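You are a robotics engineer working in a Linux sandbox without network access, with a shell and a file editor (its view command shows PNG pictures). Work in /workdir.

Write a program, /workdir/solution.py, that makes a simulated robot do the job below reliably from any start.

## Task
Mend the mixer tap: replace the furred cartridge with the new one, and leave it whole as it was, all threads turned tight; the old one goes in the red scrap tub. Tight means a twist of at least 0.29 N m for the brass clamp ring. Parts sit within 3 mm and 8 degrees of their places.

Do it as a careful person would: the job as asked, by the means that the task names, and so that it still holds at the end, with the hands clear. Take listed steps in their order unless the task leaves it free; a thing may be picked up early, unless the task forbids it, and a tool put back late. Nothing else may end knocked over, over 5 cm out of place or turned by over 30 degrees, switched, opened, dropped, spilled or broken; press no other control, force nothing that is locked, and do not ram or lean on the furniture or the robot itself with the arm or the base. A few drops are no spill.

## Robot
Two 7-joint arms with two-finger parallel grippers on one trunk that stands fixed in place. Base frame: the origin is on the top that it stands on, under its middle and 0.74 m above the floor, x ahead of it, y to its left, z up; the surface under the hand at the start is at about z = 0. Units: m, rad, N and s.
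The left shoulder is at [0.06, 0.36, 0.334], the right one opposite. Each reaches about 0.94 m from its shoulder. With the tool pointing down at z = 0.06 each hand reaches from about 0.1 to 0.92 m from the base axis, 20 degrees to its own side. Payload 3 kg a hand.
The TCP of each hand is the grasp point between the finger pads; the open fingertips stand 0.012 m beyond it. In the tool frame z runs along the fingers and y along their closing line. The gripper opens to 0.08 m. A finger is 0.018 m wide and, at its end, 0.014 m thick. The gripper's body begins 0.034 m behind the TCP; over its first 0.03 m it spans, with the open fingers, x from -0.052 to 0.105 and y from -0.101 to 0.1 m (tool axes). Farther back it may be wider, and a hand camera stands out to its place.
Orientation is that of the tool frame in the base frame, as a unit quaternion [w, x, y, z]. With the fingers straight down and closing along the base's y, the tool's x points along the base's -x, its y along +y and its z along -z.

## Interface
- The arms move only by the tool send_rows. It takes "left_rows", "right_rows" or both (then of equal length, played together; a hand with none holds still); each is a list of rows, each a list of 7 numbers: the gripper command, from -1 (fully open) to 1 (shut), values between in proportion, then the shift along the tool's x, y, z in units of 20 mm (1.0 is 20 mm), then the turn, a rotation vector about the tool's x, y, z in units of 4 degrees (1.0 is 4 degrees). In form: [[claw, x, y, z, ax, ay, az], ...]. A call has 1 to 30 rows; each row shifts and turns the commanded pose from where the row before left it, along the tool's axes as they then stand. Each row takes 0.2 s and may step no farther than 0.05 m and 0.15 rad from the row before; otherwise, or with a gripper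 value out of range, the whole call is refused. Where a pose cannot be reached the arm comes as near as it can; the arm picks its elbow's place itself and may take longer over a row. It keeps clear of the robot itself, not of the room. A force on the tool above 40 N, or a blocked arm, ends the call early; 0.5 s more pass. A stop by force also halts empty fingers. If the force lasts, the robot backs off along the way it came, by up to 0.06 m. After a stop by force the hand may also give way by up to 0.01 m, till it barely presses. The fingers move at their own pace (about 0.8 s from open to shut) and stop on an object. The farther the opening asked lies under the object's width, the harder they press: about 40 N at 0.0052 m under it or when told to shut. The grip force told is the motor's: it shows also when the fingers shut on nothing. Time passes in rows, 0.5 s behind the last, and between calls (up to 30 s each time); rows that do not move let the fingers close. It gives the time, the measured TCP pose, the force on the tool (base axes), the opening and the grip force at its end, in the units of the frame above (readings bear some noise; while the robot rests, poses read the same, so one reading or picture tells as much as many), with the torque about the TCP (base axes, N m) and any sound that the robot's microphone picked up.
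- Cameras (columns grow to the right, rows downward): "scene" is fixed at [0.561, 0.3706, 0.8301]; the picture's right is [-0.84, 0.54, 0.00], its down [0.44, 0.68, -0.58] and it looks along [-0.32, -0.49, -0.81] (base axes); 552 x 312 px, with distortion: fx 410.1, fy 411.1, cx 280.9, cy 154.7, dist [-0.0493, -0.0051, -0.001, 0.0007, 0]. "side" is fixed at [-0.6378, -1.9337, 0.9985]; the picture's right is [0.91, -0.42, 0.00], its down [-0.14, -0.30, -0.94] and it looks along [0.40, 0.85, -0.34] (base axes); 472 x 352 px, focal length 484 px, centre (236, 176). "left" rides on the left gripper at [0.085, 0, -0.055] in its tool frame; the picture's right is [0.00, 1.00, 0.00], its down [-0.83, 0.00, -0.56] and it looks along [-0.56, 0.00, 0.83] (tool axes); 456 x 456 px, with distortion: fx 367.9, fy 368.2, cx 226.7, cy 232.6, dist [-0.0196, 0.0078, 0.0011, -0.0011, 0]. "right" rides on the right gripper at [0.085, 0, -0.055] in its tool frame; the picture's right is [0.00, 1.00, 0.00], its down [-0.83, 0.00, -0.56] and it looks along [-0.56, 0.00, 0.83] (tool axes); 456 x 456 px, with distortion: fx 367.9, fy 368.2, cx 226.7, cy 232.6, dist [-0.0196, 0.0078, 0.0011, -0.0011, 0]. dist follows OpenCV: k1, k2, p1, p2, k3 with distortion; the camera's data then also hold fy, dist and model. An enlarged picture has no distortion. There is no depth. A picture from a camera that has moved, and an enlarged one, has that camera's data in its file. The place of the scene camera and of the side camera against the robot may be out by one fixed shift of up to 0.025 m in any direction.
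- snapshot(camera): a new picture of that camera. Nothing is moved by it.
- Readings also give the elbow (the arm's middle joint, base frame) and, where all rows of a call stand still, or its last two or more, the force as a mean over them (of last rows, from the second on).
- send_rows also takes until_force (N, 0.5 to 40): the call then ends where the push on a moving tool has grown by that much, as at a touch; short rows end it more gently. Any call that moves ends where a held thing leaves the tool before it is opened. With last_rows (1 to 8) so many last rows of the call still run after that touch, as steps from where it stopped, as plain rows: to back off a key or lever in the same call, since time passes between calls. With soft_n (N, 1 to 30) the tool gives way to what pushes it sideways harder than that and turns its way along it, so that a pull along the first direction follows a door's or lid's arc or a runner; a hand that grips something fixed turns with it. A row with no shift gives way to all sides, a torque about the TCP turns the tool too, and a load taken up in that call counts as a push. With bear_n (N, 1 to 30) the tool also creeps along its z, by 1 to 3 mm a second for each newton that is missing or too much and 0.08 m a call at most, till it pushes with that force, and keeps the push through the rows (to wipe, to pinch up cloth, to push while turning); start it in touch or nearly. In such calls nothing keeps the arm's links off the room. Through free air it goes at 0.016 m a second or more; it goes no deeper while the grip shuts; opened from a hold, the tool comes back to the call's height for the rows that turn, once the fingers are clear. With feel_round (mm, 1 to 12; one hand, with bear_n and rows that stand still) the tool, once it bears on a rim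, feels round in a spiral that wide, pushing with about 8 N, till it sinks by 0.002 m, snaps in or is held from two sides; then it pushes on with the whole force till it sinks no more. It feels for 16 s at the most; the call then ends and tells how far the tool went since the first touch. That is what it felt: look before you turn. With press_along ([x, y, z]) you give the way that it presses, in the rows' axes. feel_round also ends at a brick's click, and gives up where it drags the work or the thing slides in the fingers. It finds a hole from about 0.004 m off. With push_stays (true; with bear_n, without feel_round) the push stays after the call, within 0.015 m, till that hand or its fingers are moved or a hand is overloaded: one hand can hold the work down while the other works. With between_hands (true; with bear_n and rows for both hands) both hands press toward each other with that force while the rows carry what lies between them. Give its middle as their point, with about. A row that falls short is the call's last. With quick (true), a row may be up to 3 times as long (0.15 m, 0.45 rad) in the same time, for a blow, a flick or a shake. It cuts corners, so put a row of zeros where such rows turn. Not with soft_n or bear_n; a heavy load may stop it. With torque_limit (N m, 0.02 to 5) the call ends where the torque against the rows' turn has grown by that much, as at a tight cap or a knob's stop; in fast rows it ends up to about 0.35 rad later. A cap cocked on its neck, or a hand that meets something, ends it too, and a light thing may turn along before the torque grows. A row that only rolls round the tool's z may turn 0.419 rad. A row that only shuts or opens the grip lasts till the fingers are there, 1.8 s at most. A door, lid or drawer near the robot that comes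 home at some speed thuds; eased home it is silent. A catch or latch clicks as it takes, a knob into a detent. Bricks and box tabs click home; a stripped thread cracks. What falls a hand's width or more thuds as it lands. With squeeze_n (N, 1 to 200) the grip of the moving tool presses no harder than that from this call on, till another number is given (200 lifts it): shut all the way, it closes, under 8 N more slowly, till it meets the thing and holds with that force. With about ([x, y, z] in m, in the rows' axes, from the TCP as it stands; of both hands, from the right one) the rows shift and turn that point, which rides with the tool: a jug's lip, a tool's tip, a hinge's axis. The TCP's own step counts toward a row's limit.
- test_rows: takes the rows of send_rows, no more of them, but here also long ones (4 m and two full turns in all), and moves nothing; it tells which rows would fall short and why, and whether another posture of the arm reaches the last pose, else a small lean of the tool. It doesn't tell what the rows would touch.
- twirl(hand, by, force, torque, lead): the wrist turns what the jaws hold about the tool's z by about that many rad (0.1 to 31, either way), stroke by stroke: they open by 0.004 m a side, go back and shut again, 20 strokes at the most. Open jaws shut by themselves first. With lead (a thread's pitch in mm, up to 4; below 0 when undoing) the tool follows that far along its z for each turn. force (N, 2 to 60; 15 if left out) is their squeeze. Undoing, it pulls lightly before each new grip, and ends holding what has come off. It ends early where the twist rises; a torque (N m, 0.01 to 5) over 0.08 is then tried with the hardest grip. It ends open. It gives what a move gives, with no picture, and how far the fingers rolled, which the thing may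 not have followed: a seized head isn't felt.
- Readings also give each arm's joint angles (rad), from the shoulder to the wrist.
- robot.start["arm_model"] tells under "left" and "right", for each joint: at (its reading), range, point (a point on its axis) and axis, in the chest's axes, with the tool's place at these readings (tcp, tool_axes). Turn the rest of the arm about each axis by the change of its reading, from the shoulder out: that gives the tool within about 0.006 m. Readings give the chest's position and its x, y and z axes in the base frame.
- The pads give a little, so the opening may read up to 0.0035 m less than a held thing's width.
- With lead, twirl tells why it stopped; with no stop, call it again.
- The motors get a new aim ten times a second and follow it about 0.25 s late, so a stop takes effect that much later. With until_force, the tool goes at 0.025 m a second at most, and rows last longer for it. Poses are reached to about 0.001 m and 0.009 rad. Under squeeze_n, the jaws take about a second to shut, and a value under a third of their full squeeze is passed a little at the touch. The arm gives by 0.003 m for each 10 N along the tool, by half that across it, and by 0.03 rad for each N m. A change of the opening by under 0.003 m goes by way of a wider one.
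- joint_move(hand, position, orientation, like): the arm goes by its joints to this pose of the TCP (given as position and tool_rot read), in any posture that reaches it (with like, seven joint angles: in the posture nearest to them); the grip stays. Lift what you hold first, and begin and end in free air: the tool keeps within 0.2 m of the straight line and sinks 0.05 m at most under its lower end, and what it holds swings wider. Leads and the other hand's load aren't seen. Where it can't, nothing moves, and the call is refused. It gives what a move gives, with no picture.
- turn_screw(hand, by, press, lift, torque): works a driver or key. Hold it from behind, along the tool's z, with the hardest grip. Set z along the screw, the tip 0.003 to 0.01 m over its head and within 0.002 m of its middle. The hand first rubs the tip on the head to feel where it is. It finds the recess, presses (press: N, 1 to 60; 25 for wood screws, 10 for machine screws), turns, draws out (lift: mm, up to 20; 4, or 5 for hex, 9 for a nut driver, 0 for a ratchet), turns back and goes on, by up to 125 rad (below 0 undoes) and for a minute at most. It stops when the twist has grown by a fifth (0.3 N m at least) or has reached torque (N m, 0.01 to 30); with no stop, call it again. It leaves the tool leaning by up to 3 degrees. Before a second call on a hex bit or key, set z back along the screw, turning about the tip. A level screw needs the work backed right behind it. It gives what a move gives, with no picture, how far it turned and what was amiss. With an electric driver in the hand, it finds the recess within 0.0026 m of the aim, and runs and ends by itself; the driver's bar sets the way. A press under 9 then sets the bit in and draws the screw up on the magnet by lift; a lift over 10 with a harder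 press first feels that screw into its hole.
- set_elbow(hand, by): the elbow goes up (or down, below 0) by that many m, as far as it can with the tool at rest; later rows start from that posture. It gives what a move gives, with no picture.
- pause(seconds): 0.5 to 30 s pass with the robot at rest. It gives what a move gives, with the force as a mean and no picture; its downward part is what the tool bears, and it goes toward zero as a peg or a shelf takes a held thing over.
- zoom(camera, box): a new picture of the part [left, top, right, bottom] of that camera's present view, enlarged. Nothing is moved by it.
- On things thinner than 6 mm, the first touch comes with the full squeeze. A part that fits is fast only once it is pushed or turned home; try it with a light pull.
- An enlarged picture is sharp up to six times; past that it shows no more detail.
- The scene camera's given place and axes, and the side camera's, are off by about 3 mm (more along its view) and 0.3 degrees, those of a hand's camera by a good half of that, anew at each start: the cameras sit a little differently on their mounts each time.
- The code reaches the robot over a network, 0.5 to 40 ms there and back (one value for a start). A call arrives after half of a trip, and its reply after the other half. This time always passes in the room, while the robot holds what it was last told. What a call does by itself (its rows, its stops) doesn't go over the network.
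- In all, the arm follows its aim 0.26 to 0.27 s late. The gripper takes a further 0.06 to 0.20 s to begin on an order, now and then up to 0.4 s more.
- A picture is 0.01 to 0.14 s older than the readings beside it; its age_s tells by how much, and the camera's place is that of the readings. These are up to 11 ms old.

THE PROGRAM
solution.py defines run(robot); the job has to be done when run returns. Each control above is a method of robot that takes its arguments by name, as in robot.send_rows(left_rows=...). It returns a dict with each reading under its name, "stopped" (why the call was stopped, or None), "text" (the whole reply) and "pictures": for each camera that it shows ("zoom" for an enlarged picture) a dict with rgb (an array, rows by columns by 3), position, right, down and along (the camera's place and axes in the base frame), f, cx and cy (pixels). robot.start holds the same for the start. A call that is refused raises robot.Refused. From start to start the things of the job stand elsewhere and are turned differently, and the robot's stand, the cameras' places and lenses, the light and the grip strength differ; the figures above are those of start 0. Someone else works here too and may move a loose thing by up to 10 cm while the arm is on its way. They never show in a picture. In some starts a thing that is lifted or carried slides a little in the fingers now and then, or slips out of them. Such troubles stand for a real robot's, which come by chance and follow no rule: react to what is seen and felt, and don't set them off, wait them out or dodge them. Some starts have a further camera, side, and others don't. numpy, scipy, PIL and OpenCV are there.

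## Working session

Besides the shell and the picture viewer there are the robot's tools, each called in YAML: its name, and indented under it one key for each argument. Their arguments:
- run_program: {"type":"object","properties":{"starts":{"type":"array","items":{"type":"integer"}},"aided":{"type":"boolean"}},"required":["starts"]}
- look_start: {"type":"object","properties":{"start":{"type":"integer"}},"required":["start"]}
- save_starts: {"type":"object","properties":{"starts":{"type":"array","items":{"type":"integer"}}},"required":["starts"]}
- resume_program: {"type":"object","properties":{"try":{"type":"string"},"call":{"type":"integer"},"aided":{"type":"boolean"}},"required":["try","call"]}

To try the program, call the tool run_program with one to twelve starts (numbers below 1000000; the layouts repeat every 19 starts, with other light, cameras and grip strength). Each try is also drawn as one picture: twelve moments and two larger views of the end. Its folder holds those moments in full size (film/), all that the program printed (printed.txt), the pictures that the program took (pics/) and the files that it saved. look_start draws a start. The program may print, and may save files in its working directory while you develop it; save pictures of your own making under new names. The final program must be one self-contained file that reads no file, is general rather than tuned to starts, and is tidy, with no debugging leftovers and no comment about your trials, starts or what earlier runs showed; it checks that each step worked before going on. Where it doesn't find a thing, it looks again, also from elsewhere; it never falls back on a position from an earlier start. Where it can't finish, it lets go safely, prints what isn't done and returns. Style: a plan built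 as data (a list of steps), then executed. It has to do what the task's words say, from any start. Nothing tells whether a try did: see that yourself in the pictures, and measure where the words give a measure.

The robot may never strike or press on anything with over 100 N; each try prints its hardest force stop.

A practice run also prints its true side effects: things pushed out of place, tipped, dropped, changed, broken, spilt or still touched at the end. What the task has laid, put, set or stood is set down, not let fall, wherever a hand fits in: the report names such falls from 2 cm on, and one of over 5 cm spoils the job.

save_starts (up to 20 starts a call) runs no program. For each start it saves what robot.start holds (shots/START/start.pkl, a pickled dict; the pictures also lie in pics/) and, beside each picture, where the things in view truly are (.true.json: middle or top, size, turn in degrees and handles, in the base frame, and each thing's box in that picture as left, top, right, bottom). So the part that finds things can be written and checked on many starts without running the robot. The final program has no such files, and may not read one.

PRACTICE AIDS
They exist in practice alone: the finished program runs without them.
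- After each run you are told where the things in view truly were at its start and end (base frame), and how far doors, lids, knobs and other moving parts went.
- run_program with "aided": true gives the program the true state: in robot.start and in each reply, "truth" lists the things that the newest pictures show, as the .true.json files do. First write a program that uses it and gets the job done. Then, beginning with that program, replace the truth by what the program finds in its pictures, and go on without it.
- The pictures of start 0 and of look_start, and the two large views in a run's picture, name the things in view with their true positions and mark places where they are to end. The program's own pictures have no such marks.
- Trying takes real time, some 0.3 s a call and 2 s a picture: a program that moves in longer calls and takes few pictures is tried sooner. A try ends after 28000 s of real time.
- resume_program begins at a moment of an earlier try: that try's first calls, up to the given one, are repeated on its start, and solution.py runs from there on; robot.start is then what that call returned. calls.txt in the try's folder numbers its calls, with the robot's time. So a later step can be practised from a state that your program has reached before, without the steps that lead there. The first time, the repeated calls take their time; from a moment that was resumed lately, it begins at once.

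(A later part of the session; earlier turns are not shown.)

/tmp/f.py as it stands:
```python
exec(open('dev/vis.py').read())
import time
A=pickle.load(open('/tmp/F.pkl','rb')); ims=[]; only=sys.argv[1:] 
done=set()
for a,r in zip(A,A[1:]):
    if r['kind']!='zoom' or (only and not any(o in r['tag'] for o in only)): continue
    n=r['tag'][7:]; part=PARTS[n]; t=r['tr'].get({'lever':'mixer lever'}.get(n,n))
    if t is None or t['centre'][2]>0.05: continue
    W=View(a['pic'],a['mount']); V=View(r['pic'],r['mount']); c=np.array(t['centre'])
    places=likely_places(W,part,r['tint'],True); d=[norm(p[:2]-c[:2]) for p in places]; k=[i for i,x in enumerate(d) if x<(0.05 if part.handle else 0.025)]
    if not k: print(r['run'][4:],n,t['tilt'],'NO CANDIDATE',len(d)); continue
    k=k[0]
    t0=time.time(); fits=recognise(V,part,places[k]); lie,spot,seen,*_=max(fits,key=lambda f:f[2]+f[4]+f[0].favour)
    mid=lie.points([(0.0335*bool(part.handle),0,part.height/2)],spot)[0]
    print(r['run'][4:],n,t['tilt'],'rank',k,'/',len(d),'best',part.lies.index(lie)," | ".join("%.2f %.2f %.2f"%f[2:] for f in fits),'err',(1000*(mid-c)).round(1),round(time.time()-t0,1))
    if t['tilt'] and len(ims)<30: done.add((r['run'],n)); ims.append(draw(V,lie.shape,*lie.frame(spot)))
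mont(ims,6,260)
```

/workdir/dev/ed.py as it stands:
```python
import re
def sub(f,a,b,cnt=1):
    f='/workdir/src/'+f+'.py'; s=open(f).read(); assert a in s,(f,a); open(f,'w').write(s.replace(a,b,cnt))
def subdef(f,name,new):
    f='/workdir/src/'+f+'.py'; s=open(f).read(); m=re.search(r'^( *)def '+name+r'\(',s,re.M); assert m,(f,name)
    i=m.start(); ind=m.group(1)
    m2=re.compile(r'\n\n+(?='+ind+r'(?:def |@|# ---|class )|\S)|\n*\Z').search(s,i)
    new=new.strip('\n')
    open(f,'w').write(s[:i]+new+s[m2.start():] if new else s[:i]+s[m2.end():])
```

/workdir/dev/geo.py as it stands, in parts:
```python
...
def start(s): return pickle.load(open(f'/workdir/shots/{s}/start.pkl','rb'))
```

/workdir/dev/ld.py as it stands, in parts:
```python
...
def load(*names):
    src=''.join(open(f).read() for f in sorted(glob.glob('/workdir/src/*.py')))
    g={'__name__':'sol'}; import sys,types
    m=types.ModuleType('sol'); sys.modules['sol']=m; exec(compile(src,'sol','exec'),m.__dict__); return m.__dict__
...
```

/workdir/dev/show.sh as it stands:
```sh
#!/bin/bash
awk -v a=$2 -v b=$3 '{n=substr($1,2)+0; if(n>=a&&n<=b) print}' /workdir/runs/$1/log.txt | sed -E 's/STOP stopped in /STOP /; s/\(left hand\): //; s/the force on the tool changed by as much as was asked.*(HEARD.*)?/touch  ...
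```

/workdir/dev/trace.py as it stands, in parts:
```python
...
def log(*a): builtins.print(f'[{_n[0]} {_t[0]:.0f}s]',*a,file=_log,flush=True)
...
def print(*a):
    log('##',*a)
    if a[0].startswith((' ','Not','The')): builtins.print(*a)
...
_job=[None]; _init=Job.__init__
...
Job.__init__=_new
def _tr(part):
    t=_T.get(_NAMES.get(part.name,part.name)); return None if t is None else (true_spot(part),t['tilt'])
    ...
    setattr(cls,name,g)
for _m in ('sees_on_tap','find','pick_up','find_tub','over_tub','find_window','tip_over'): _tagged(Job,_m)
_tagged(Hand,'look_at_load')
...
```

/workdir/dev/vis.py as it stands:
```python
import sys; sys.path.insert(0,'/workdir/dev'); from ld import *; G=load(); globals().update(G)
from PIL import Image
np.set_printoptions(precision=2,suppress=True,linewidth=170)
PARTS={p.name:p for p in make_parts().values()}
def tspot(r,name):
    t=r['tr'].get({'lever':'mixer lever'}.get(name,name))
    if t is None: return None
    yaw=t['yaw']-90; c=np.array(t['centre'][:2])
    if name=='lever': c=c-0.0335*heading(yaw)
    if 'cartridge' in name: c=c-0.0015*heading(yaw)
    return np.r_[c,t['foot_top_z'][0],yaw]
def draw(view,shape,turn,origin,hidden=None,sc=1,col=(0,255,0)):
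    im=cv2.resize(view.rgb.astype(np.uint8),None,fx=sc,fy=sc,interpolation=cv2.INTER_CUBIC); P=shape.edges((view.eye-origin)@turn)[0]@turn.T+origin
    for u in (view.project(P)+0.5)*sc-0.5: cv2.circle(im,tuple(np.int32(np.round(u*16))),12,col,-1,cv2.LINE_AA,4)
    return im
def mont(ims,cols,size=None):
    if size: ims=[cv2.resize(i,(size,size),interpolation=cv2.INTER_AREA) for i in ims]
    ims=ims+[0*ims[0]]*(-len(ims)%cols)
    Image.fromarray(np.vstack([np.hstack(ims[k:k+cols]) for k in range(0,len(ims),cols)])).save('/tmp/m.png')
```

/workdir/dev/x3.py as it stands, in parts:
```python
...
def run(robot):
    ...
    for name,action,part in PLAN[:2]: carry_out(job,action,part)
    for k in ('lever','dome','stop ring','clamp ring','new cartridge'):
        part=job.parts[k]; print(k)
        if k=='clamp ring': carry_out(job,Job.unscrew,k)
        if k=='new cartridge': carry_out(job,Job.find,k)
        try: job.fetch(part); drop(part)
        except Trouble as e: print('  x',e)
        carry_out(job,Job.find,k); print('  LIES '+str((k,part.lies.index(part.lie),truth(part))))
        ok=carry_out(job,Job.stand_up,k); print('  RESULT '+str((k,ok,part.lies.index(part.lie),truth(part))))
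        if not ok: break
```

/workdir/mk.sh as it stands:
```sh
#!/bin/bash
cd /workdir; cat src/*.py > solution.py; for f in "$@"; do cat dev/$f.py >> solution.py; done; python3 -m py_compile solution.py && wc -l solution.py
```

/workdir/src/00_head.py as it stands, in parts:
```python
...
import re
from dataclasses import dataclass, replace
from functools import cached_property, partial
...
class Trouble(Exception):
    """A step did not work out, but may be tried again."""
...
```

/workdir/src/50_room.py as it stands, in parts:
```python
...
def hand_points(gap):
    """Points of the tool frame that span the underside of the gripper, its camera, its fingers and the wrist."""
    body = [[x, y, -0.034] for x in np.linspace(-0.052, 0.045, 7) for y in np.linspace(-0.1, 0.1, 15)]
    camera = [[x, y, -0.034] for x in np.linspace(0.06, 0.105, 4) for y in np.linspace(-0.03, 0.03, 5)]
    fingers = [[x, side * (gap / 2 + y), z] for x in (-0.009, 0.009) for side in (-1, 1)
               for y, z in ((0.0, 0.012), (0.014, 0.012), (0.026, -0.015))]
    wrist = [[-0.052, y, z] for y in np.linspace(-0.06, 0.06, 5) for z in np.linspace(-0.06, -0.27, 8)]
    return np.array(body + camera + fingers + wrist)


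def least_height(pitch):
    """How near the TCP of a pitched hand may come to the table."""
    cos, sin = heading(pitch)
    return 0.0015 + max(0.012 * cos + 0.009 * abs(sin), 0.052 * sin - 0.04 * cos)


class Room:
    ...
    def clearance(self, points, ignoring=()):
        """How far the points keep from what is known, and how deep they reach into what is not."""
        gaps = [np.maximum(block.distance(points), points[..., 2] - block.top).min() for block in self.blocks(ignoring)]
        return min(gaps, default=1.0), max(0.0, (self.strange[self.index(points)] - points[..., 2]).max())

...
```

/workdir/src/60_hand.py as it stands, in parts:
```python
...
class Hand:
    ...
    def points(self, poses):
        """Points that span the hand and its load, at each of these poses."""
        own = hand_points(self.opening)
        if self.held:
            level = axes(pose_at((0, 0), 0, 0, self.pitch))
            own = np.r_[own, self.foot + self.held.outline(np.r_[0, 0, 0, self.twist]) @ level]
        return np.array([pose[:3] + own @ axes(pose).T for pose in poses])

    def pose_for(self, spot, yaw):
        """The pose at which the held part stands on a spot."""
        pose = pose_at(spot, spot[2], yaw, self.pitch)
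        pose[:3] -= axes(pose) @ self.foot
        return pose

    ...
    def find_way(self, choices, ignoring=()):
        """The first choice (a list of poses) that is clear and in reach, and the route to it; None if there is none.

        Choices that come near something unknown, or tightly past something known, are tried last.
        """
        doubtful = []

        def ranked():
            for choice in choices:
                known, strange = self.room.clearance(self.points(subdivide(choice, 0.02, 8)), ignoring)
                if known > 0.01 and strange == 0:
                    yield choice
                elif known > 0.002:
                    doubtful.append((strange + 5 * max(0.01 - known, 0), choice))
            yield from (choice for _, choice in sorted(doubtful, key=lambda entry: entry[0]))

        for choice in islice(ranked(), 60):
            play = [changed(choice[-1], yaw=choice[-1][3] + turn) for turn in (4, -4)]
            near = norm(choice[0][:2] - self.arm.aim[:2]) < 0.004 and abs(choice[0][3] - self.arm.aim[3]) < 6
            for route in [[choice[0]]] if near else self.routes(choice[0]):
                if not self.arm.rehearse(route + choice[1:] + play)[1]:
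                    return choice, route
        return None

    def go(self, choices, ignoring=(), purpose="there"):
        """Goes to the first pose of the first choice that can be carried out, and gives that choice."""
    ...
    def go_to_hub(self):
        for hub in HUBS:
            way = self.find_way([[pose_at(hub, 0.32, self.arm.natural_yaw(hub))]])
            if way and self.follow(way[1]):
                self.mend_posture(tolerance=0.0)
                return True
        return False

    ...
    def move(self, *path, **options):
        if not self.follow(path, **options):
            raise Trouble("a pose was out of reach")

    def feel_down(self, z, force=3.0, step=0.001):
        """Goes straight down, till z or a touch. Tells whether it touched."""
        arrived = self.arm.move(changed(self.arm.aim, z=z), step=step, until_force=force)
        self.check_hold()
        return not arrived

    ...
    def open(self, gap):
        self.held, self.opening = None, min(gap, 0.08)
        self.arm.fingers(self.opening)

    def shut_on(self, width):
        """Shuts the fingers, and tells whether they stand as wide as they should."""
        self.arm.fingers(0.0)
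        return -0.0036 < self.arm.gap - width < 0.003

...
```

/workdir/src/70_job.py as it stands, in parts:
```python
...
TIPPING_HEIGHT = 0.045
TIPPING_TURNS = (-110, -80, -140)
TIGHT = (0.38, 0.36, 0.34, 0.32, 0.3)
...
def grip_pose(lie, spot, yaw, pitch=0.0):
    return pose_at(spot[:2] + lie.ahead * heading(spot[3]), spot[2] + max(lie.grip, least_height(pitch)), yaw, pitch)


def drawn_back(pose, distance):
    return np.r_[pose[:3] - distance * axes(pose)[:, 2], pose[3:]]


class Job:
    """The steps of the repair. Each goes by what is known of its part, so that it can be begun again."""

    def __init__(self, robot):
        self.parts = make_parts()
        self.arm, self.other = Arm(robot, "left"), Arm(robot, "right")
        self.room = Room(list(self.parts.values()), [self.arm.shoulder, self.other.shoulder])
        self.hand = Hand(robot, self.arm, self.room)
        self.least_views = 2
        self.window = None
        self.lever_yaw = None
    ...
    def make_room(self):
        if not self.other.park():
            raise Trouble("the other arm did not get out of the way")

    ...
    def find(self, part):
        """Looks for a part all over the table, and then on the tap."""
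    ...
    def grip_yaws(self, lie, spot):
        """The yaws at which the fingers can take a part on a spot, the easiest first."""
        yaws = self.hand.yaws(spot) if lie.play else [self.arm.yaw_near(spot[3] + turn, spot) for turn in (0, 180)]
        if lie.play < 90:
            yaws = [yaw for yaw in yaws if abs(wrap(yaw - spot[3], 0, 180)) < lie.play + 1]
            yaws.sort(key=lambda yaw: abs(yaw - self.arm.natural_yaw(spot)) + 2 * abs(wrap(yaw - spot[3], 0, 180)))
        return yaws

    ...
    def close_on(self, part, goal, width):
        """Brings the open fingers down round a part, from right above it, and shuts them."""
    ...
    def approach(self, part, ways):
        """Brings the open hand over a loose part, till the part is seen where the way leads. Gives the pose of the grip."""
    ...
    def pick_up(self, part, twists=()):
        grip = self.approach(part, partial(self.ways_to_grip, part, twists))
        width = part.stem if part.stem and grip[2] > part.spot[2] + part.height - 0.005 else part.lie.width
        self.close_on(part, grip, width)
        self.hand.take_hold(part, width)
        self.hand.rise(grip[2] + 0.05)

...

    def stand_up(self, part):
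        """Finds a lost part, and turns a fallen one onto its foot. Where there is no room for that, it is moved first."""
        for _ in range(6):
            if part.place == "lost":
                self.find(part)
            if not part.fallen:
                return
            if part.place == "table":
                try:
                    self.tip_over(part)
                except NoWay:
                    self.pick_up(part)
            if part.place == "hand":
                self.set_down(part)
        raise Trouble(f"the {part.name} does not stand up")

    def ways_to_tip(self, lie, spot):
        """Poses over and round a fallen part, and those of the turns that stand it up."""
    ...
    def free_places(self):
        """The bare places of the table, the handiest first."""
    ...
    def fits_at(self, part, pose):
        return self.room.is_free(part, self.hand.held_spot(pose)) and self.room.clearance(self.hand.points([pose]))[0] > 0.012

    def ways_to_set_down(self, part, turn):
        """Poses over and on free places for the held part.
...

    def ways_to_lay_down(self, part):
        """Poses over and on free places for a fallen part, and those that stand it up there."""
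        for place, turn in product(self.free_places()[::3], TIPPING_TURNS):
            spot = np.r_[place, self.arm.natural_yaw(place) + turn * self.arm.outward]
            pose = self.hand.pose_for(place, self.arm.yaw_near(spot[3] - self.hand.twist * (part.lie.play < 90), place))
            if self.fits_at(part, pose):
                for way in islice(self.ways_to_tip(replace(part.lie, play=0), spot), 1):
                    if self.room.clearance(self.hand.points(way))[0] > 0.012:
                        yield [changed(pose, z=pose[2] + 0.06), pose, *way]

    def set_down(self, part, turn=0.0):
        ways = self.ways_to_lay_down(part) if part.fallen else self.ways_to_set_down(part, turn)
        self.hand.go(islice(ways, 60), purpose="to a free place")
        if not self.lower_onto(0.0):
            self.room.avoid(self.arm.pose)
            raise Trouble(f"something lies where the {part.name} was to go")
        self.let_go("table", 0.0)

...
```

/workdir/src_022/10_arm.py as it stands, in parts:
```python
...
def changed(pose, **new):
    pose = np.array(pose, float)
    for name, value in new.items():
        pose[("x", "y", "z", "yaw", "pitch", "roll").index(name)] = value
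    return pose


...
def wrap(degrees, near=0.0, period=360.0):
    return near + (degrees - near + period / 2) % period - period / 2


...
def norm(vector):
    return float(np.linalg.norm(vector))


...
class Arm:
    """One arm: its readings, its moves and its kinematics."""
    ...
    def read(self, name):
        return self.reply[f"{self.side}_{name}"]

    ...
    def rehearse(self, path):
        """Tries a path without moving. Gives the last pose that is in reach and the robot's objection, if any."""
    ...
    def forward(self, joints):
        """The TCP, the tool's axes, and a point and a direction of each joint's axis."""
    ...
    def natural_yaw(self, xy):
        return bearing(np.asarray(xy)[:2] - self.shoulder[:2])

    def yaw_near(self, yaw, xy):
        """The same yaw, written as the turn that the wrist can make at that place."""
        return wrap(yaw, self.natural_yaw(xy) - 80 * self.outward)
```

```bash
cd /workdir && for s in 3 12; do echo == $s; grep -n "MOVED\|blocked\|STOP.*force on the tool [^c]\|out of reach$\|##" runs/027_start$s/log.txt | grep -v "test:" | cut -c1-190; done; grep -h "test:" runs/027_start*/log.txt | sed -E 's/.*test: //; s/[0-9.]+/N/g' | cut -c1-110 | sort | uniq -c | sort -rn | head
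```

```text
== 3
19:[29 31s] ## lever
39:[44 60s] MOVED mixer lever [0.398, 0.197, 0.211] -> [0.478, 0.234, 0.012] -19.0 tilt 176
49:[54 80s] ##   LIES ('lever', 1, ([0.478, 0.234, 0.012], 176))
59:[66 100s] MOVED mixer lever [0.477, 0.233, 0.013] -> [0.464, 0.237, 0.044] -19.0 tilt 99
60:[66 100s]      send 20  [0.468  0.1997 0.0451] [-19.9  56.1  -0.8] F [0.3, 0.0, -1.4] T 0.0 gap 0.0407  STOP stopped in row 20 (left hand): the arm was blocked; the commanded pose is now 
61:[66 100s] ##   stopped in row 20 (left hand): the arm was blocked; the commanded pose is now the measured one
62:[67 101s] MOVED mixer lever [0.464, 0.237, 0.044] -> [0.473, 0.244, 0.017] -109.0 tilt 90
77:[86 133s] MOVED mixer lever [0.473, 0.244, 0.017] -> [0.472, 0.244, 0.052] 170.0 tilt 40
79:[87 138s] MOVED mixer lever [0.472, 0.244, 0.052] -> [0.474, 0.243, 0.024] 170.0 tilt 40
81:[88 138s] MOVED mixer lever [0.474, 0.243, 0.024] -> [0.475, 0.247, 0.015] -179.0 tilt 43
83:[89 142s] MOVED mixer lever [0.475, 0.247, 0.015] -> [0.487, 0.238, 0.017] -179.0 tilt 0
92:[99 155s] ##   RESULT ('lever', True, 0, ([0.487, 0.238, 0.017], 0))
93:[99 155s] ## dome
115:[114 181s] MOVED chrome dome [0.362, 0.18, 0.179] -> [0.253, 0.104, 0.018] 177.0 tilt 0
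126:[125 198s] ##   LIES ('dome', 0, ([0.253, 0.104, 0.017], 0))
128:[127 199s] ##   RESULT ('dome', True, 0, ([0.253, 0.104, 0.017], 0))
129:[127 199s] ## stop ring
151:[146 227s] MOVED red stop ring [0.409, 0.164, 0.072] -> [0.376, 0.152, 0.005] 55.0 tilt 180
161:[156 238s] ##   LIES ('stop ring', 0, ([0.376, 0.152, 0.005], 180))
163:[158 240s] ##   RESULT ('stop ring', True, 0, ([0.376, 0.152, 0.005], 180))
164:[158 240s] ## clamp ring
265:[251 381s] MOVED brass clamp ring [0.405, 0.268, 0.191] -> [0.383, 0.244, 0.008] 58.0 tilt 180
275:[261 398s] ##   LIES ('clamp ring', 1, ([0.383, 0.244, 0.008], 180))
583:[575 482s] MOVED brass clamp ring [0.52, -0.16, 0.008] -> [0.516, -0.168, 0.045] -39.0 tilt 98
585:[576 485s] MOVED brass clamp ring [0.516, -0.168, 0.045] -> [0.517, -0.167, 0.034] -39.0 tilt 98
587:[577 486s] MOVED brass clamp ring [0.517, -0.167, 0.034] -> [0.519, -0.163, 0.024] -27.0 tilt 90
591:[580 493s] MOVED brass clamp ring [0.518, -0.164, 0.024] -> [0.514, -0.169, 0.042] 24.0 tilt 40
593:[581 497s] MOVED brass clamp ring [0.514, -0.169, 0.042] -> [0.515, -0.168, 0.021] 24.0 tilt 40
595:[582 498s] MOVED brass clamp ring [0.515, -0.168, 0.021] -> [0.514, -0.163, 0.008] 44.0 tilt 0
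607:[595 518s] ##   RESULT ('clamp ring', True, 0, ([0.514, -0.163, 0.008], 0))
608:[595 518s] ## new cartridge
630:[618 549s] MOVED new cartridge [0.212, -0.09, 0.124] -> [0.192, -0.098, 0.017] -57.0 tilt 90
640:[628 560s] ##   LIES ('new cartridge', 1, ([0.192, -0.098, 0.017], 90))
811:[805 624s] MOVED new cartridge [0.283, -0.245, 0.017] -> [0.272, -0.238, 0.063] -13.0 tilt 8
813:[806 628s] MOVED new cartridge [0.272, -0.238, 0.063] -> [0.271, -0.239, 0.041] -13.0 tilt 8
815:[807 629s] MOVED new cartridge [0.271, -0.239, 0.041] -> [0.267, -0.24, 0.036] 3.0 tilt 0
1069:[1062 658s] ##   RESULT ('new cartridge', True, 0, ([0.267, -0.239, 0.036], 0))
== 12
19:[29 31s] ## lever
30:[41 51s] ##   x the lever has left the fingers
37:[50 68s] ##   LIES ('lever', 1, ([0.437, 0.091, 0.012], 176))
67:[88 129s] MOVED mixer lever [0.406, -0.254, 0.013] -> [0.422, -0.25, 0.043] -174.0 tilt 98
69:[89 133s] MOVED mixer lever [0.422, -0.25, 0.043] -> [0.422, -0.25, 0.022] -174.0 tilt 98
74:[93 141s] MOVED mixer lever [0.422, -0.25, 0.017] -> [0.421, -0.25, 0.053] 21.0 tilt 41
76:[94 146s] MOVED mixer lever [0.421, -0.25, 0.053] -> [0.422, -0.25, 0.024] 21.0 tilt 41
78:[95 147s] MOVED mixer lever [0.422, -0.25, 0.024] -> [0.421, -0.254, 0.016] 29.0 tilt 44
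80:[96 150s] MOVED mixer lever [0.421, -0.254, 0.016] -> [0.399, -0.254, 0.017] 21.0 tilt 0
85:[99 154s] ##   a pose was out of reach
96:[113 173s] ##   RESULT ('lever', True, 0, ([0.399, -0.254, 0.017], 0))
97:[113 173s] ## dome
134:[143 216s] ##   LIES ('dome', 0, ([0.399, 0.161, 0.017], 0))
136:[145 217s] ##   RESULT ('dome', True, 0, ([0.399, 0.161, 0.017], 0))
137:[145 217s] ## stop ring
153:[160 243s] MOVED chrome dome [0.399, 0.161, 0.017] -> [0.358, 0.166, 0.019] -91.0 tilt 4
154:[160 243s]      send 7  [0.4604 0.2781 0.0927] [ 44.7  84.9 174.5] F [-0.2, -0.4, -0.2] T 0.02 gap 0.0349  STOP stopped in row 7 (left hand): the force on the tool passed its limit at 62
155:[161 244s] MOVED red stop ring [0.466, 0.285, 0.094] -> [0.487, 0.309, 0.005] -151.0 tilt 0
165:[171 261s] ##   LIES ('stop ring', 0, ([0.487, 0.309, 0.005], 0))
167:[173 262s] ##   RESULT ('stop ring', True, 0, ([0.487, 0.309, 0.005], 0))
168:[173 262s] ## clamp ring
252:[262 403s] MOVED brass clamp ring [0.287, 0.165, 0.181] -> [0.336, 0.186, 0.025] -145.0 tilt 58
288:[306 460s] ##   the brass clamp ring is nowhere to be seen
303:[326 481s] ##   LIES ('clamp ring', 0, ([0.334, 0.184, 0.024], 58))
305:[328 482s] ##   RESULT ('clamp ring', True, 0, ([0.334, 0.184, 0.024], 58))
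306:[328 482s] ## new cartridge
327:[351 513s]      send 7  [0.2242 0.0761 0.1119] [ -7.9  86.3 112.1] F [-0.8, -0.1, -1.4] T 0.0 gap 0.0223  STOP stopped in row 7 (left hand): the force on the tool passed its limit at 53 
328:[352 515s] MOVED new cartridge [0.237, 0.101, 0.114] -> [0.238, 0.104, 0.019] 151.0 tilt 90
338:[362 529s] ##   LIES ('new cartridge', 1, ([0.238, 0.104, 0.019], 90))
392:[422 587s] MOVED new cartridge [0.442, 0.361, 0.018] -> [0.432, 0.351, 0.061] -15.0 tilt 8
394:[423 590s] MOVED new cartridge [0.432, 0.351, 0.061] -> [0.432, 0.352, 0.04] -15.0 tilt 8
396:[424 592s] MOVED new cartridge [0.432, 0.352, 0.04] -> [0.425, 0.347, 0.036] -15.0 tilt 0
398:[425 593s]      send 13  [0.4287 0.353  0.0243] [-138.5   56.7    0.1] F [-1.3, 0.6, -0.6] T 0.0 gap 0.0428  STOP stopped in row 1 (left hand): the arm was blocked; the commanded pose is
399:[425 593s] ##   stopped in row 1 (left hand): the arm was blocked; the commanded pose is now the measured one
409:[438 618s] ##   RESULT ('new cartridge', True, 0, ([0.425, 0.347, 0.036], 0))
    614 fall short: row N, N, N, N, N, N, N, N, N, N, N, N, N, N, N, N (row N: the arm would meet the robot's body; sh
    150 fall short: row N, N, N, N, N, N, N, N, N, N, N, N, N (row N: the arm would meet the robot's body; short by N 
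    148 fall short: row N, N, N, N, N, N, N (row N: the arm would meet the robot's body; short by N m and N rad; no cl
    141 fall short: row N, N, N, N, N, N (row N: the arm would meet the robot's body; short by N m and N rad; no clear
    100 fall short: row N, N, N, N, N, N, N, N, N, N, N, N, N, N, N, N, N, N, N (row N: the arm would meet the robot's
     94 fall short: row N, N, N, N, N, N, N, N, N, N, N, N, N, N, N, N (row N: joint N, N at its end (N is at the shou
     91 fall short: row N, N, N, N, N, N, N, N (row N: the arm would meet the robot's body; short by N m and N rad; no
     84 fall short: row N, N, N, N, N, N, N, N, N, N, N, N, N, N, N, N, N (row N: the arm would meet the other arm; sh
     80 fall short: row N, N, N, N, N, N, N, N, N, N, N, N, N, N, N (row N: the arm would meet the robot's body; short
     60 fall short: row N, N, N, N, N, N, N, N, N, N (row N: the arm would meet the robot's body; short by N m and N r
```

View /workdir/runs/027_start3/film.png

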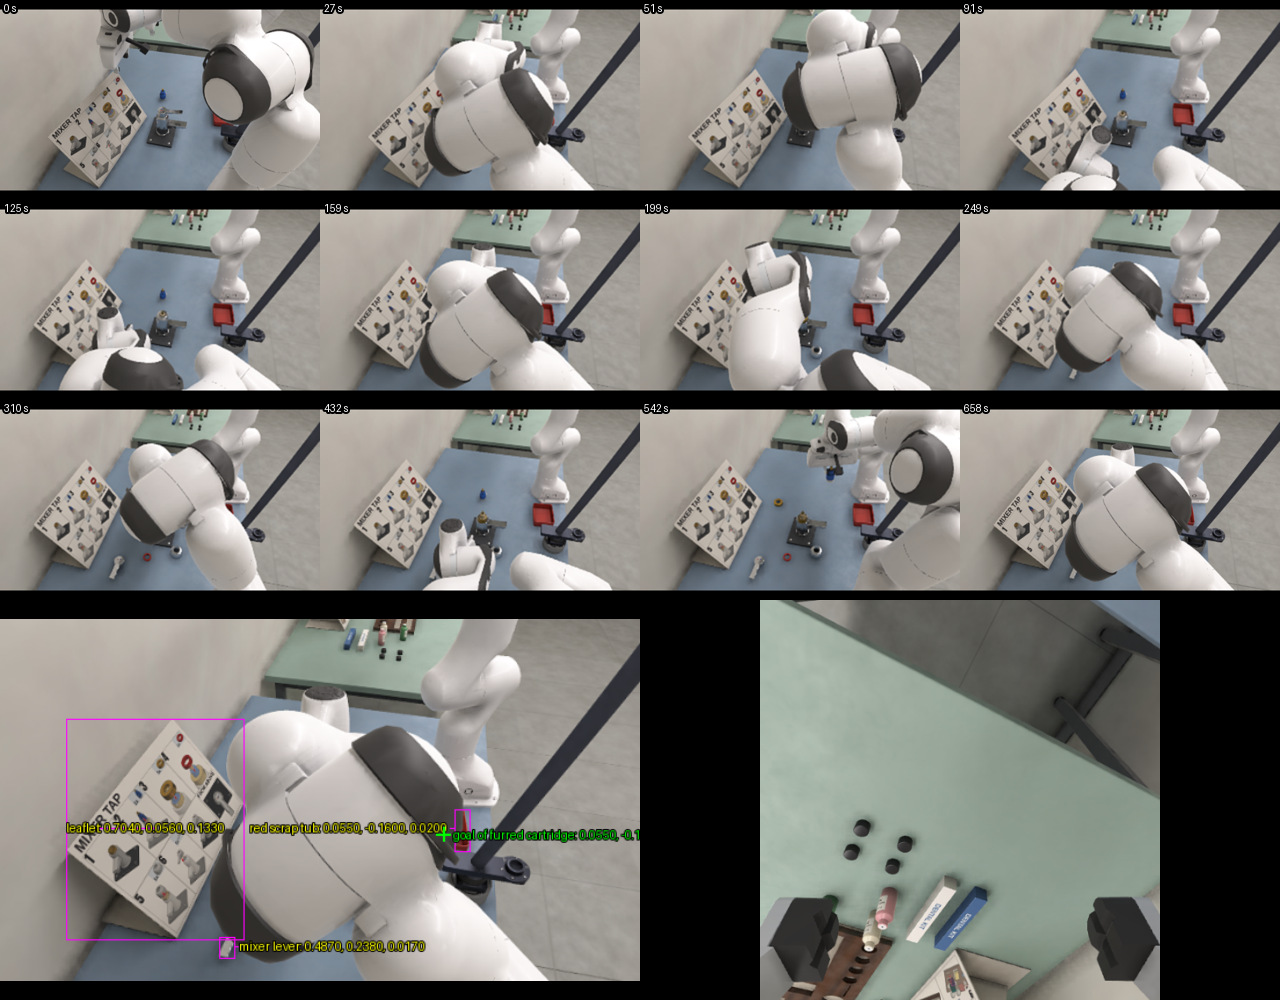

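```bash
cd /workdir && dev/show.sh 027_start3 54 68 230 | grep -v test:; echo; dev/show.sh 027_start12 415 427 230 | grep -v test:; echo;  dev/show.sh 027_start12 95 102 230 | grep -v test:; grep -h "\[\(424\|425\) " runs/027_start12/log.txt | tail -2; sed -n 425,427p runs/027_start12/calls.txt | cut -c1-600
```

```text
[54 80s] ## LIES ('lever', 1, ([0.478, 0.234, 0.012], 176))
[55 81s] send 1 fingers [0.4124 0.1934 0.2794] [-25.3 19.1 -0.2] F [0.2, 0.04, 0.04] T -0.02 gap 0.0761 
[57 84s] send 11 [0.4669 0.2026 0.1105] [-18.7 -25. 0.3] F [0.0, 0.3, -0.4] T 0.01 gap 0.0761 q[-1.2 0.8 1.3 2.6 -1.9 0.6 1.3] 
[58 85s] send 2 [0.4668 0.2027 0.1106] [-18.7 -25. 0.3] F [0.16, 0.01, -0.01] T -0.03 gap 0.0761 
[60 85s] recognise lever at [0.4657 0.2002] score 0.76 lie 1 [ 0.4676 0.2004 0. -19.5 ] was [ 0.4666 0.2007 0. -18.6111] true [0.478, 0.234, 0.012] (array([ 0.4889, 0.2657, -0.008 , -109. ]), 176)
[61 91s] send 7 [0.466 0.2005 0.0458] [-19.8 -25. 0.3] F [-1.1, 0.4, -0.5] T -0.01 gap 0.0761 q[-1.1 1. 1.1 2.6 -2.2 0.7 1.4] 
[62 91s] send 1 [0.4681 0.2002 0.0453] [-19.6 -25. 0.2] F [-1.0, 0.2, -0.4] T 0.03 gap 0.0761 
[63 93s] send 4 {'until_force': 4} [0.4685 0.2 0.0278] [-19.6 -25. 0.2] F [-0.3, -0.5, 0.5] T -0.01 gap 0.0761 
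[64 94s] send 1 [0.4677 0.1999 0.0291] [-19.5 -24.8 -0.6] F [-0.5, -0.1, -0.1] T 0.02 gap 0.0761 
[65 95s] send 1 fingers [0.4679 0.2004 0.029 ] [-19.3 -24.8 -0.5] F [-0.02, 0.24, 0.4] T -0.01 gap 0.0407 ('gf', 36.6) 
[66 100s] MOVED mixer lever [0.477, 0.233, 0.013] -> [0.464, 0.237, 0.044] -19.0 tilt 99
[66 100s] send 20 [0.468 0.1997 0.0451] [-19.9 56.1 -0.8] F [0.3, 0.0, -1.4] T 0.0 gap 0.0407 STOP row 20 the arm was blocked; the commanded pose is now the measured one q[-0.5 1.2 1. 1.7 -0.7 1.8 0.6] 
[66 100s] ## stopped in row 20 the arm was blocked; the commanded pose is now the measured one
[67 101s] MOVED mixer lever [0.464, 0.237, 0.044] -> [0.473, 0.244, 0.017] -109.0 tilt 90
[67 101s] send 1 fingers [0.468 0.1997 0.0451] [-19.9 56.1 -0.8] F [0.08, 0.19, -0.26] T 0.0 gap 0.0756 

[415 575s] send 29 [0.4317 0.3517 0.111 ] [-139.8 -25.1 -0.2] F [0.5, 0.1, 0.3] T -0.01 gap 0.0588 q[-0.2 0.1 0.1 2.6 0.3 0.9 -2.8] 
[416 576s] send 2 [0.4317 0.3516 0.111 ] [-139.8 -25.1 -0.2] F [0.23, -0.19, -0.09] T -0.03 gap 0.0588 
[418 576s] recognise new cartridge at [0.4477 0.3665] score 0.63 lie 1 [ 0.4381 0.3578 0. 221.1879] was [ 0.44 0.3596 0. 219.999 ] true [0.443, 0.361, 0.018] (array([ 0.443, 0.361, -0.007, -140. ]), 90)
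[419 579s] send 6 [0.429 0.3508 0.0556] [-138.6 -25.3 -0.3] F [-0.7, -0.2, 0.9] T 0.0 gap 0.0588 q[-0.2 0.3 0.2 2.6 0.3 0.7 -2.8] 
[420 581s] send 8 {'until_force': 4} [0.4294 0.351 0.0182] [-138.6 -25.3 -0.3] F [0.7, 0.3, -0.7] T -0.01 gap 0.0588 
[421 582s] send 1 fingers [0.4294 0.351 0.0182] [-138.6 -25.3 -0.3] F [-0.13, 0.01, 0.24] T -0.01 gap 0.0338 ('gf', 38.4) 
[422 587s] MOVED new cartridge [0.442, 0.361, 0.018] -> [0.432, 0.351, 0.061] -15.0 tilt 8
[422 587s] send 22 [0.4295 0.3505 0.0451] [-138.5 56.8 0.2] F [-0.1, 0.0, -0.4] T 0.0 gap 0.0338 q[ 1.6 1.1 -0.7 2.9 0.7 -0.5 -1.8] 
[423 590s] MOVED new cartridge [0.432, 0.351, 0.061] -> [0.432, 0.352, 0.04] -15.0 tilt 8
[423 590s] send 15 {'until_force': 2.5} [0.4298 0.3514 0.0237] [-138.5 56.7 0.1] F [1.1, -0.5, -0.2] T -0.01 gap 0.0338 
[424 592s] MOVED new cartridge [0.432, 0.352, 0.04] -> [0.425, 0.347, 0.036] -15.0 tilt 0
[424 592s] send 1 fingers [0.4298 0.3515 0.0237] [-138.5 56.7 0.1] F [-0.18, -0.14, -0.07] T 0.01 gap 0.0428 
[425 593s] send 13 [0.4287 0.353 0.0243] [-138.5 56.7 0.1] F [-1.3, 0.6, -0.6] T 0.0 gap 0.0428 STOP row 1 the arm was blocked; the commanded pose is now the measured one q[ 1.6 1.2 -0.7 2.8 0.7 -0.5 -1.9] 
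[425 593s] ## stopped in row 1 the arm was blocked; the commanded pose is now the measured one
[426 594s] send 1 fingers [0.4287 0.353 0.0243] [-138.5 56.7 0.1] F [0.25, 0.04, 0.06] T 0.0 gap 0.0547 

[95 147s] MOVED mixer lever [0.422, -0.25, 0.024] -> [0.421, -0.254, 0.016] 29.0 tilt 44
[95 147s] send 1 fingers [ 0.3999 -0.2202 0.016 ] [-168.8 50.1 -0.2] F [-0.01, -0.31, -0.45] T -0.02 gap 0.0509 
[96 150s] MOVED mixer lever [0.421, -0.254, 0.016] -> [0.399, -0.254, 0.017] 21.0 tilt 0
[96 150s] send 13 [ 0.3619 -0.2282 0.0481] [-168.8 50.1 -0.2] F [0.6, -0.1, -0.2] T 0.02 gap 0.0509 q[ 0.6 1. 0.8 1.7 -1.7 1.4 -0.7] 
[97 151s] send 1 fingers [ 0.3619 -0.2282 0.0479] [-168.8 50.1 -0.2] F [0.14, -0.13, 0.3] T 0.04 gap 0.0801 
[98 152s] send 3 [ 0.3618 -0.2271 0.0601] [-168.8 50.1 -0.2] F [-0.5, -1.0, -0.1] T 0.02 gap 0.0801 
[99 154s] send 10 [ 0.3634 -0.2276 0.1012] [-168.9 50.1 -0.1] F [0.6, 1.0, 0.1] T 0.01 gap 0.0801 q[ 0.6 0.9 0.9 1.7 -1.7 1.5 -0.8] 
[99 154s] ## a pose was out of reach
[100 154s] send 1 fingers [ 0.3633 -0.2278 0.1014] [-168.9 50.1 -0.1] F [-0.19, -0.14, -0.15] T -0.01 gap 0.0801 
[425 593s]      send 13  [0.4287 0.353  0.0243] [-138.5   56.7    0.1] F [-1.3, 0.6, -0.6] T 0.0 gap 0.0428  STOP stopped in row 1 (left hand): the arm was blocked; the commanded pose is now the measured one  q[ 1.6  1.2 -0.7  2.8  0.7 -0.5 -1.9] 
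[425 593s] ##   stopped in row 1 (left hand): the arm was blocked; the commanded pose is now the measured one
425 592.9 s send_rows
426 593.8 s send_rows
427 593.9 s test_rows
```

```bash
cd /workdir && cat > /tmp/k.py <<'E'
exec(open('dev/vis.py').read())
import re,glob
class R: start=pickle.load(open('/workdir/shots/0/start.pkl','rb'))
arm=Arm(R,'left')
for f in sorted(glob.glob('runs/027_start*/log.txt')):
    for l in open(f):
        m=re.search(r'send \d+ +\[([^\]]*)\] \[([^\]]*)\].*q\[([^\]]*)\]',l)
        if m:
            p,e,q=(np.array(x.split(),float) for x in m.groups())
            if 45<e[1]<62 and p[2]<0.06:
                tip,ax,pts,lines=arm.forward(q); d=p-tip
                print(f[9:16],l[:6],p,'turn',round(wrap(e[0]-arm.natural_yaw(p))),'reach',round(norm(p[:2]-arm.shoulder[:2]),2),'elbow',pts[3],'wrist',pts[4]+d,pts[5]+d,pts[6]+d,'blocked' in l, 'tool', (pts[5]-tip)@ax,(pts[6]-tip)@ax)
E
python3 /tmp/k.py
```

```text
start12 [88 12 [ 0.4  -0.22  0.04] turn -109 reach 0.67 elbow [0.26 0.13 0.45] wrist [ 0.24 -0.19  0.2 ] [ 0.24 -0.19  0.2 ] [ 0.31 -0.24  0.09] False tool [ 0.07 -0.06 -0.21] [-0.  -0.  -0.1]
start12 [93 14 [ 0.4  -0.22  0.04] turn -109 reach 0.67 elbow [0.27 0.14 0.46] wrist [ 0.27 -0.18  0.23] [ 0.27 -0.18  0.23] [ 0.32 -0.24  0.11] False tool [ 0.06 -0.06 -0.21] [ 0.  -0.  -0.1]
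start12 [96 15 [ 0.36 -0.23  0.05] turn -106 reach 0.66 elbow [0.27 0.14 0.46] wrist [ 0.23 -0.19  0.23] [ 0.23 -0.19  0.23] [ 0.29 -0.24  0.11] False tool [ 0.07 -0.06 -0.21] [-0.  -0.  -0.1]
start12 [422 5 [0.43 0.35 0.05] turn -137 reach 0.37 elbow [0.1  0.05 0.42] wrist [0.23 0.29 0.14] [0.23 0.29 0.14] [0.37 0.29 0.1 ] False tool [-0.02 -0.09 -0.21] [-0.  -0.  -0.1]
start12 [425 5 [0.43 0.35 0.02] turn -137 reach 0.37 elbow [0.1  0.04 0.39] wrist [0.23 0.3  0.11] [0.23 0.3  0.11] [0.36 0.3  0.08] True tool [-0.03 -0.08 -0.21] [ 0.  -0.  -0.1]
start3/ [66 10 [0.47 0.2  0.05] turn 2 reach 0.44 elbow [0.37 0.45 0.41] wrist [0.6  0.2  0.23] [0.6  0.2  0.23] [0.54 0.17 0.1 ] True tool [ 0.07  0.05 -0.21] [ 0.  -0.  -0.1]
start3/ [86 13 [0.48 0.21 0.04] turn 1 reach 0.44 elbow [0.35 0.47 0.44] wrist [0.59 0.22 0.24] [0.59 0.22 0.24] [0.55 0.18 0.11] False tool [ 0.07  0.05 -0.21] [ 0.  -0.  -0.1]
start3/ [89 14 [0.51 0.2  0.05] turn 1 reach 0.48 elbow [0.37 0.45 0.41] wrist [0.63 0.21 0.24] [0.63 0.21 0.24] [0.59 0.17 0.11] False tool [ 0.08  0.04 -0.21] [ 0.  -0.  -0.1]
start3/ [575 4 [ 0.52 -0.16  0.05] turn 109 reach 0.69 elbow [0.31 0.2  0.47] wrist [ 0.54 -0.    0.2 ] [ 0.54 -0.    0.2 ] [ 0.57 -0.09  0.1 ] False tool [ 0.06  0.06 -0.21] [ 0.  -0.  -0.1]
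start3/ [580 4 [ 0.52 -0.16  0.04] turn 109 reach 0.69 elbow [0.31 0.2  0.47] wrist [ 0.51 -0.02  0.22] [ 0.51 -0.02  0.22] [ 0.55 -0.09  0.11] False tool [ 0.05  0.07 -0.21] [ 0.  -0.  -0.1]
start3/ [583 5 [ 0.54 -0.13  0.06] turn 106 reach 0.68 elbow [0.3  0.21 0.5 ] wrist [0.55 0.01 0.23] [0.55 0.01 0.23] [ 0.58 -0.06  0.12] False tool [ 0.05  0.07 -0.21] [ 0.  -0.  -0.1]
start3/ [805 6 [ 0.27 -0.24  0.05] turn -139 reach 0.63 elbow [0.29 0.16 0.46] wrist [ 0.2  -0.11  0.22] [ 0.2  -0.11  0.22] [ 0.2  -0.19  0.11] False tool [ 0.06 -0.06 -0.21] [ 0.  -0.  -0.1]
start3/ [808 6 [ 0.23 -0.21  0.05] turn -136 reach 0.6 elbow [0.27 0.17 0.49] wrist [ 0.14 -0.09  0.21] [ 0.14 -0.09  0.21] [ 0.16 -0.17  0.1 ] False tool [ 0.06 -0.06 -0.21] [ 0.  -0.  -0.1]
```

```bash
cd /workdir && cat > dev/x4.py <<'E'
def run(robot):
    job=Job(robot); hand,arm,room=job.hand,job.arm,job.room
    job.make_room(); hand.go_to_hub(); lie=job.parts['clamp ring'].lies[1]; turns=(-140,-110,-80,-50,-20,20,50,80,110)
    log(turns)
    for y in np.arange(0.45,-0.31,-0.125):
        s=f'{y:6.2f} '
        for x in np.arange(0.15,0.56,0.1):
            s+=f' {np.hypot(x-0.06,y-0.36):.2f}:'
            for t in turns:
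                spot=np.array([x,y,0,arm.natural_yaw((x,y))+t])
                job.grip_yaws=lambda l,sp:[sp[3]]
                way=next(job.ways_to_tip(lie,spot))
                if np.hypot(x-0.06,y-0.36)<0.25: s+=' '; continue
                last,why=arm.rehearse([changed(way[0],z=0.2)]+way)
                s+='#' if not why else ('n' if last[4]<-1 else 'p')if 'body' in why else 'o' if 'other arm' in why else 'j' if 'joint' in why else '?'
        log(s)
E
./mk.sh trace x4
```

```text
1857 solution.py
```

run_program:
  starts: [3]

```text
start 3: the program ran to its end; ended at 22 s after 265 calls; force stops 0; side effects: none; picture: runs/028_start3/film.png
truly, at the start (base frame, m): new cartridge middle [0.389, -0.232, 0.036], turned -69.0 degrees; chrome dome middle [0.34, 0.0, 0.12], turned -90.0 degrees; mixer lever middle [0.306, 0.0, 0.155], turned -90.0 degrees; red scrap tub top [0.055, -0.16, 0.004], turned 96.0 degrees; leaflet middle [0.579, 0.107, 0.133], turned -102.0 degrees
truly, at the end (base frame, m): new cartridge middle [0.389, -0.232, 0.036], turned -69.0 degrees; chrome dome middle [0.34, 0.0, 0.12], turned -90.0 degrees; mixer lever middle [0.306, 0.0, 0.155], turned -90.0 degrees; red scrap tub top [0.055, -0.16, 0.004], turned 96.0 degrees; red scrap tub middle [0.055, -0.16, 0.02], turned -84.0 degrees
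```

```bash
cd /workdir && cat runs/028_start3/log.txt
```

```text
[0 0s] (-140, -110, -80, -50, -20, 20, 50, 80, 110)
[0 0s]   0.45  0.13:          0.21:          0.30:#nnnnnnjj 0.40:#######jj 0.50:########j
[0 0s]   0.33  0.10:          0.19:          0.29:nnnnnnnjj 0.39:####j##jj 0.49:########j
[0 0s]   0.20  0.18:          0.25:          0.33:###nnnjjj 0.42:#######jj 0.52:#########
[0 0s]   0.08  0.30:pppnnnnjj 0.34:#p##nnjjj 0.41:#######jj 0.48:########j 0.57:#########
[0 0s]  -0.05  0.42:ppppp#njj 0.45:########j 0.50:######### 0.57:######### 0.64:####??###
[0 0s]  -0.17  0.54:oppoopnoo 0.57:##ppo###o 0.61:##p#??### 0.66:###????## 0.73:###????##
[0 0s]  -0.30  0.67:ooooooooo 0.69:oooonoooo 0.72:#pp????#o 0.77:?#??????j 0.82:?????????
```

```bash
cd /workdir && python3 - <<'E'
import sys; sys.path.insert(0,'dev')
from ed import *
sub('50_room','''    wrist = [[-0.052, y, z] for y in np.linspace(-0.06, 0.06, 5) for z in np.linspace(-0.06, -0.27, 8)]
    return np.array(body + camera + fingers + wrist)''','''    flange = [[-0.055, y, z] for y in np.linspace(-0.06, 0.06, 5) for z in np.linspace(-0.06, -0.27, 8)]
    wrist = [[0.0, y, z] for y in (-0.13, -0.09, 0.09, 0.13) for z in np.linspace(-0.17, -0.27, 4)]
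    return np.array(body + camera + fingers + flange + wrist)''')
subdef('70_job','stand_up','''
    def stand_up(self, part):
        """Finds a lost part, and turns a fallen one onto its foot. Where there is no room for that, it is moved first."""
        for number in range(6):
            if part.place == "lost":
                self.find(part)
            if not part.fallen:
                return
            if part.place == "table":
                try:
                    self.tip_over(part, 0.025 * number)
                except NoWay:
                    self.pick_up(part)
            if part.place == "hand":
                self.set_down(part)
        raise Trouble(f"the {part.name} does not stand up")
''')
subdef('70_job','ways_to_tip','''
    def ways_to_tip(self, part, spot, yaws, daring=1.0):
        """Poses over and round a fallen part, and those of the turns that stand it up.

        Daring is how deep the hand may reach into the room that is kept round unknown things.
        """
        for yaw in yaws:
            grip = grip_pose(part.lie, spot, yaw, part.lie.tips[0][0])
            way = [changed(grip, z=spot[2] + 0.11), grip]
            for start, end in part.lie.tips:
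                way += [changed(grip, z=spot[2] + z, pitch=pitch)
                        for z, pitch in ((TIPPING_HEIGHT, start), (TIPPING_HEIGHT, end), (least_height(end), end))]
            known, strange = self.room.clearance(self.hand.points(way), [part, self.room.ground(spot)[0]])
            if known > 0.006 and strange <= daring and norm((drawn_back(way[-1], 0.21)[:3] - self.arm.shoulder)[:2]) > 0.36:
                yield way + way_out(way[-1])
''')
subdef('70_job','tip_over','''
    def tip_over(self, part, daring):
        def ways():
            yaws = [yaw for yaw in self.grip_yaws(part.lie, part.spot) if not part.lie.sideways or abs(wrap(yaw - part.spot[3])) < 90]
            return self.ways_to_tip(part, part.spot, yaws * part.fallen, daring)

        grip = self.approach(part, ways)
        lie, ground = part.lie, part.spot[2]
        self.close_on(part, grip, lie.width)
        part.place = "lost"
        for number, (start, end) in enumerate(lie.tips):
            if number:
                self.hand.move(changed(self.arm.aim, pitch=start))
                self.hand.shut_on(lie.width)
            high = changed(self.arm.aim, z=ground + TIPPING_HEIGHT)
            self.hand.move(high, changed(high, pitch=end), step=0.006, turn=5)
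            self.hand.feel_down(ground + least_height(end), force=2.5, step=0.0015)
            self.hand.open(lie.width + 0.009)
        self.hand.move(*way_out(self.arm.aim), step=0.005, turn=5)
''')
subdef('70_job','ways_to_lay_down','''
    def ways_to_lay_down(self, part):
        """Poses over and on free places for a fallen part, and those that stand it up there."""
        for place, turn in product(self.free_places()[:400:3], TIPPING_TURNS):
            yaw = self.arm.natural_yaw(place) + turn * self.arm.outward
            pose = self.hand.pose_for(place, self.arm.yaw_near(yaw - self.hand.twist * (part.lie.play < 90), place))
            if self.fits_at(part, pose):
                for way in self.ways_to_tip(part, np.r_[place, yaw], [yaw]):
                    yield [changed(pose, z=pose[2] + 0.06), pose, *way]
''')
sub('70_job','''        ways = self.ways_to_lay_down(part) if part.fallen else self.ways_to_set_down(part, turn)
        self.hand.go(islice(ways, 60), purpose="to a free place")''','''        ways = self.ways_to_lay_down(part) if part.fallen else islice(self.ways_to_set_down(part, turn), 60)
        self.hand.go(ways, purpose="to a free place")''')
sub('70_job','TIPPING_TURNS = (-110, -80, -140)','TIPPING_TURNS = (-60, -100, 30, -20, -140, 70)')
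sub('70_job','''

class Job:''','''

def way_out(pose):
    """The poses by which a leaning hand leaves a part: back along the fingers, then up and upright."""
    back = drawn_back(pose, 0.05)
    return [back, changed(back, z=back[2] + 0.07, pitch=0.0)]


class Job:''')
sub('00_head','import dataclass, replace','import dataclass')
sub('60_hand','for choice in islice(ranked(), 60):','for choice in islice(ranked(), 80):')
E
cat > dev/inj.py <<'E'


# ======== development: slips made on purpose
import random
_send=Arm.send; _rng=[None]; _left=[2]
def _slipping(s,rows,**o):
    j=_job[0]
    if _rng[0] is None: _rng[0]=random.Random(int(1e5*s.robot.start['left_position'][0])+int(1e5*s.robot.start['right_position'][1]))
    p=j.hand.held
    if s.side=='left' and p and _left[0] and not o and len(rows)>=6 and s.claw==1 and s.aim[2]>0.03 and _rng[0].random()<(0.35 if p.handle or p.stem else 0.12):
        _left[0]-=1; k=_rng[0].randrange(2,len(rows)-2)
        rows=[r if i<k else [1-(j.hand.opening+0.014)/0.04]+r[1:] for i,r in enumerate(rows)]
        _send(s,rows); _send(s,[[1,0,0,0,0,0,0]],squeeze_n=200); print('  SLIP MADE '+p.name)
    else: _send(s,rows,**o)
Arm.send=_slipping
E
python3 - <<'E'
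s=open('/workdir/dev/trace.py').read()
s=s.replace("def _tr(part):","def _tr(part):")
open('/workdir/dev/trace.py','w').write(s)
E
./mk.sh trace inj
```

```text
1868 solution.py
```

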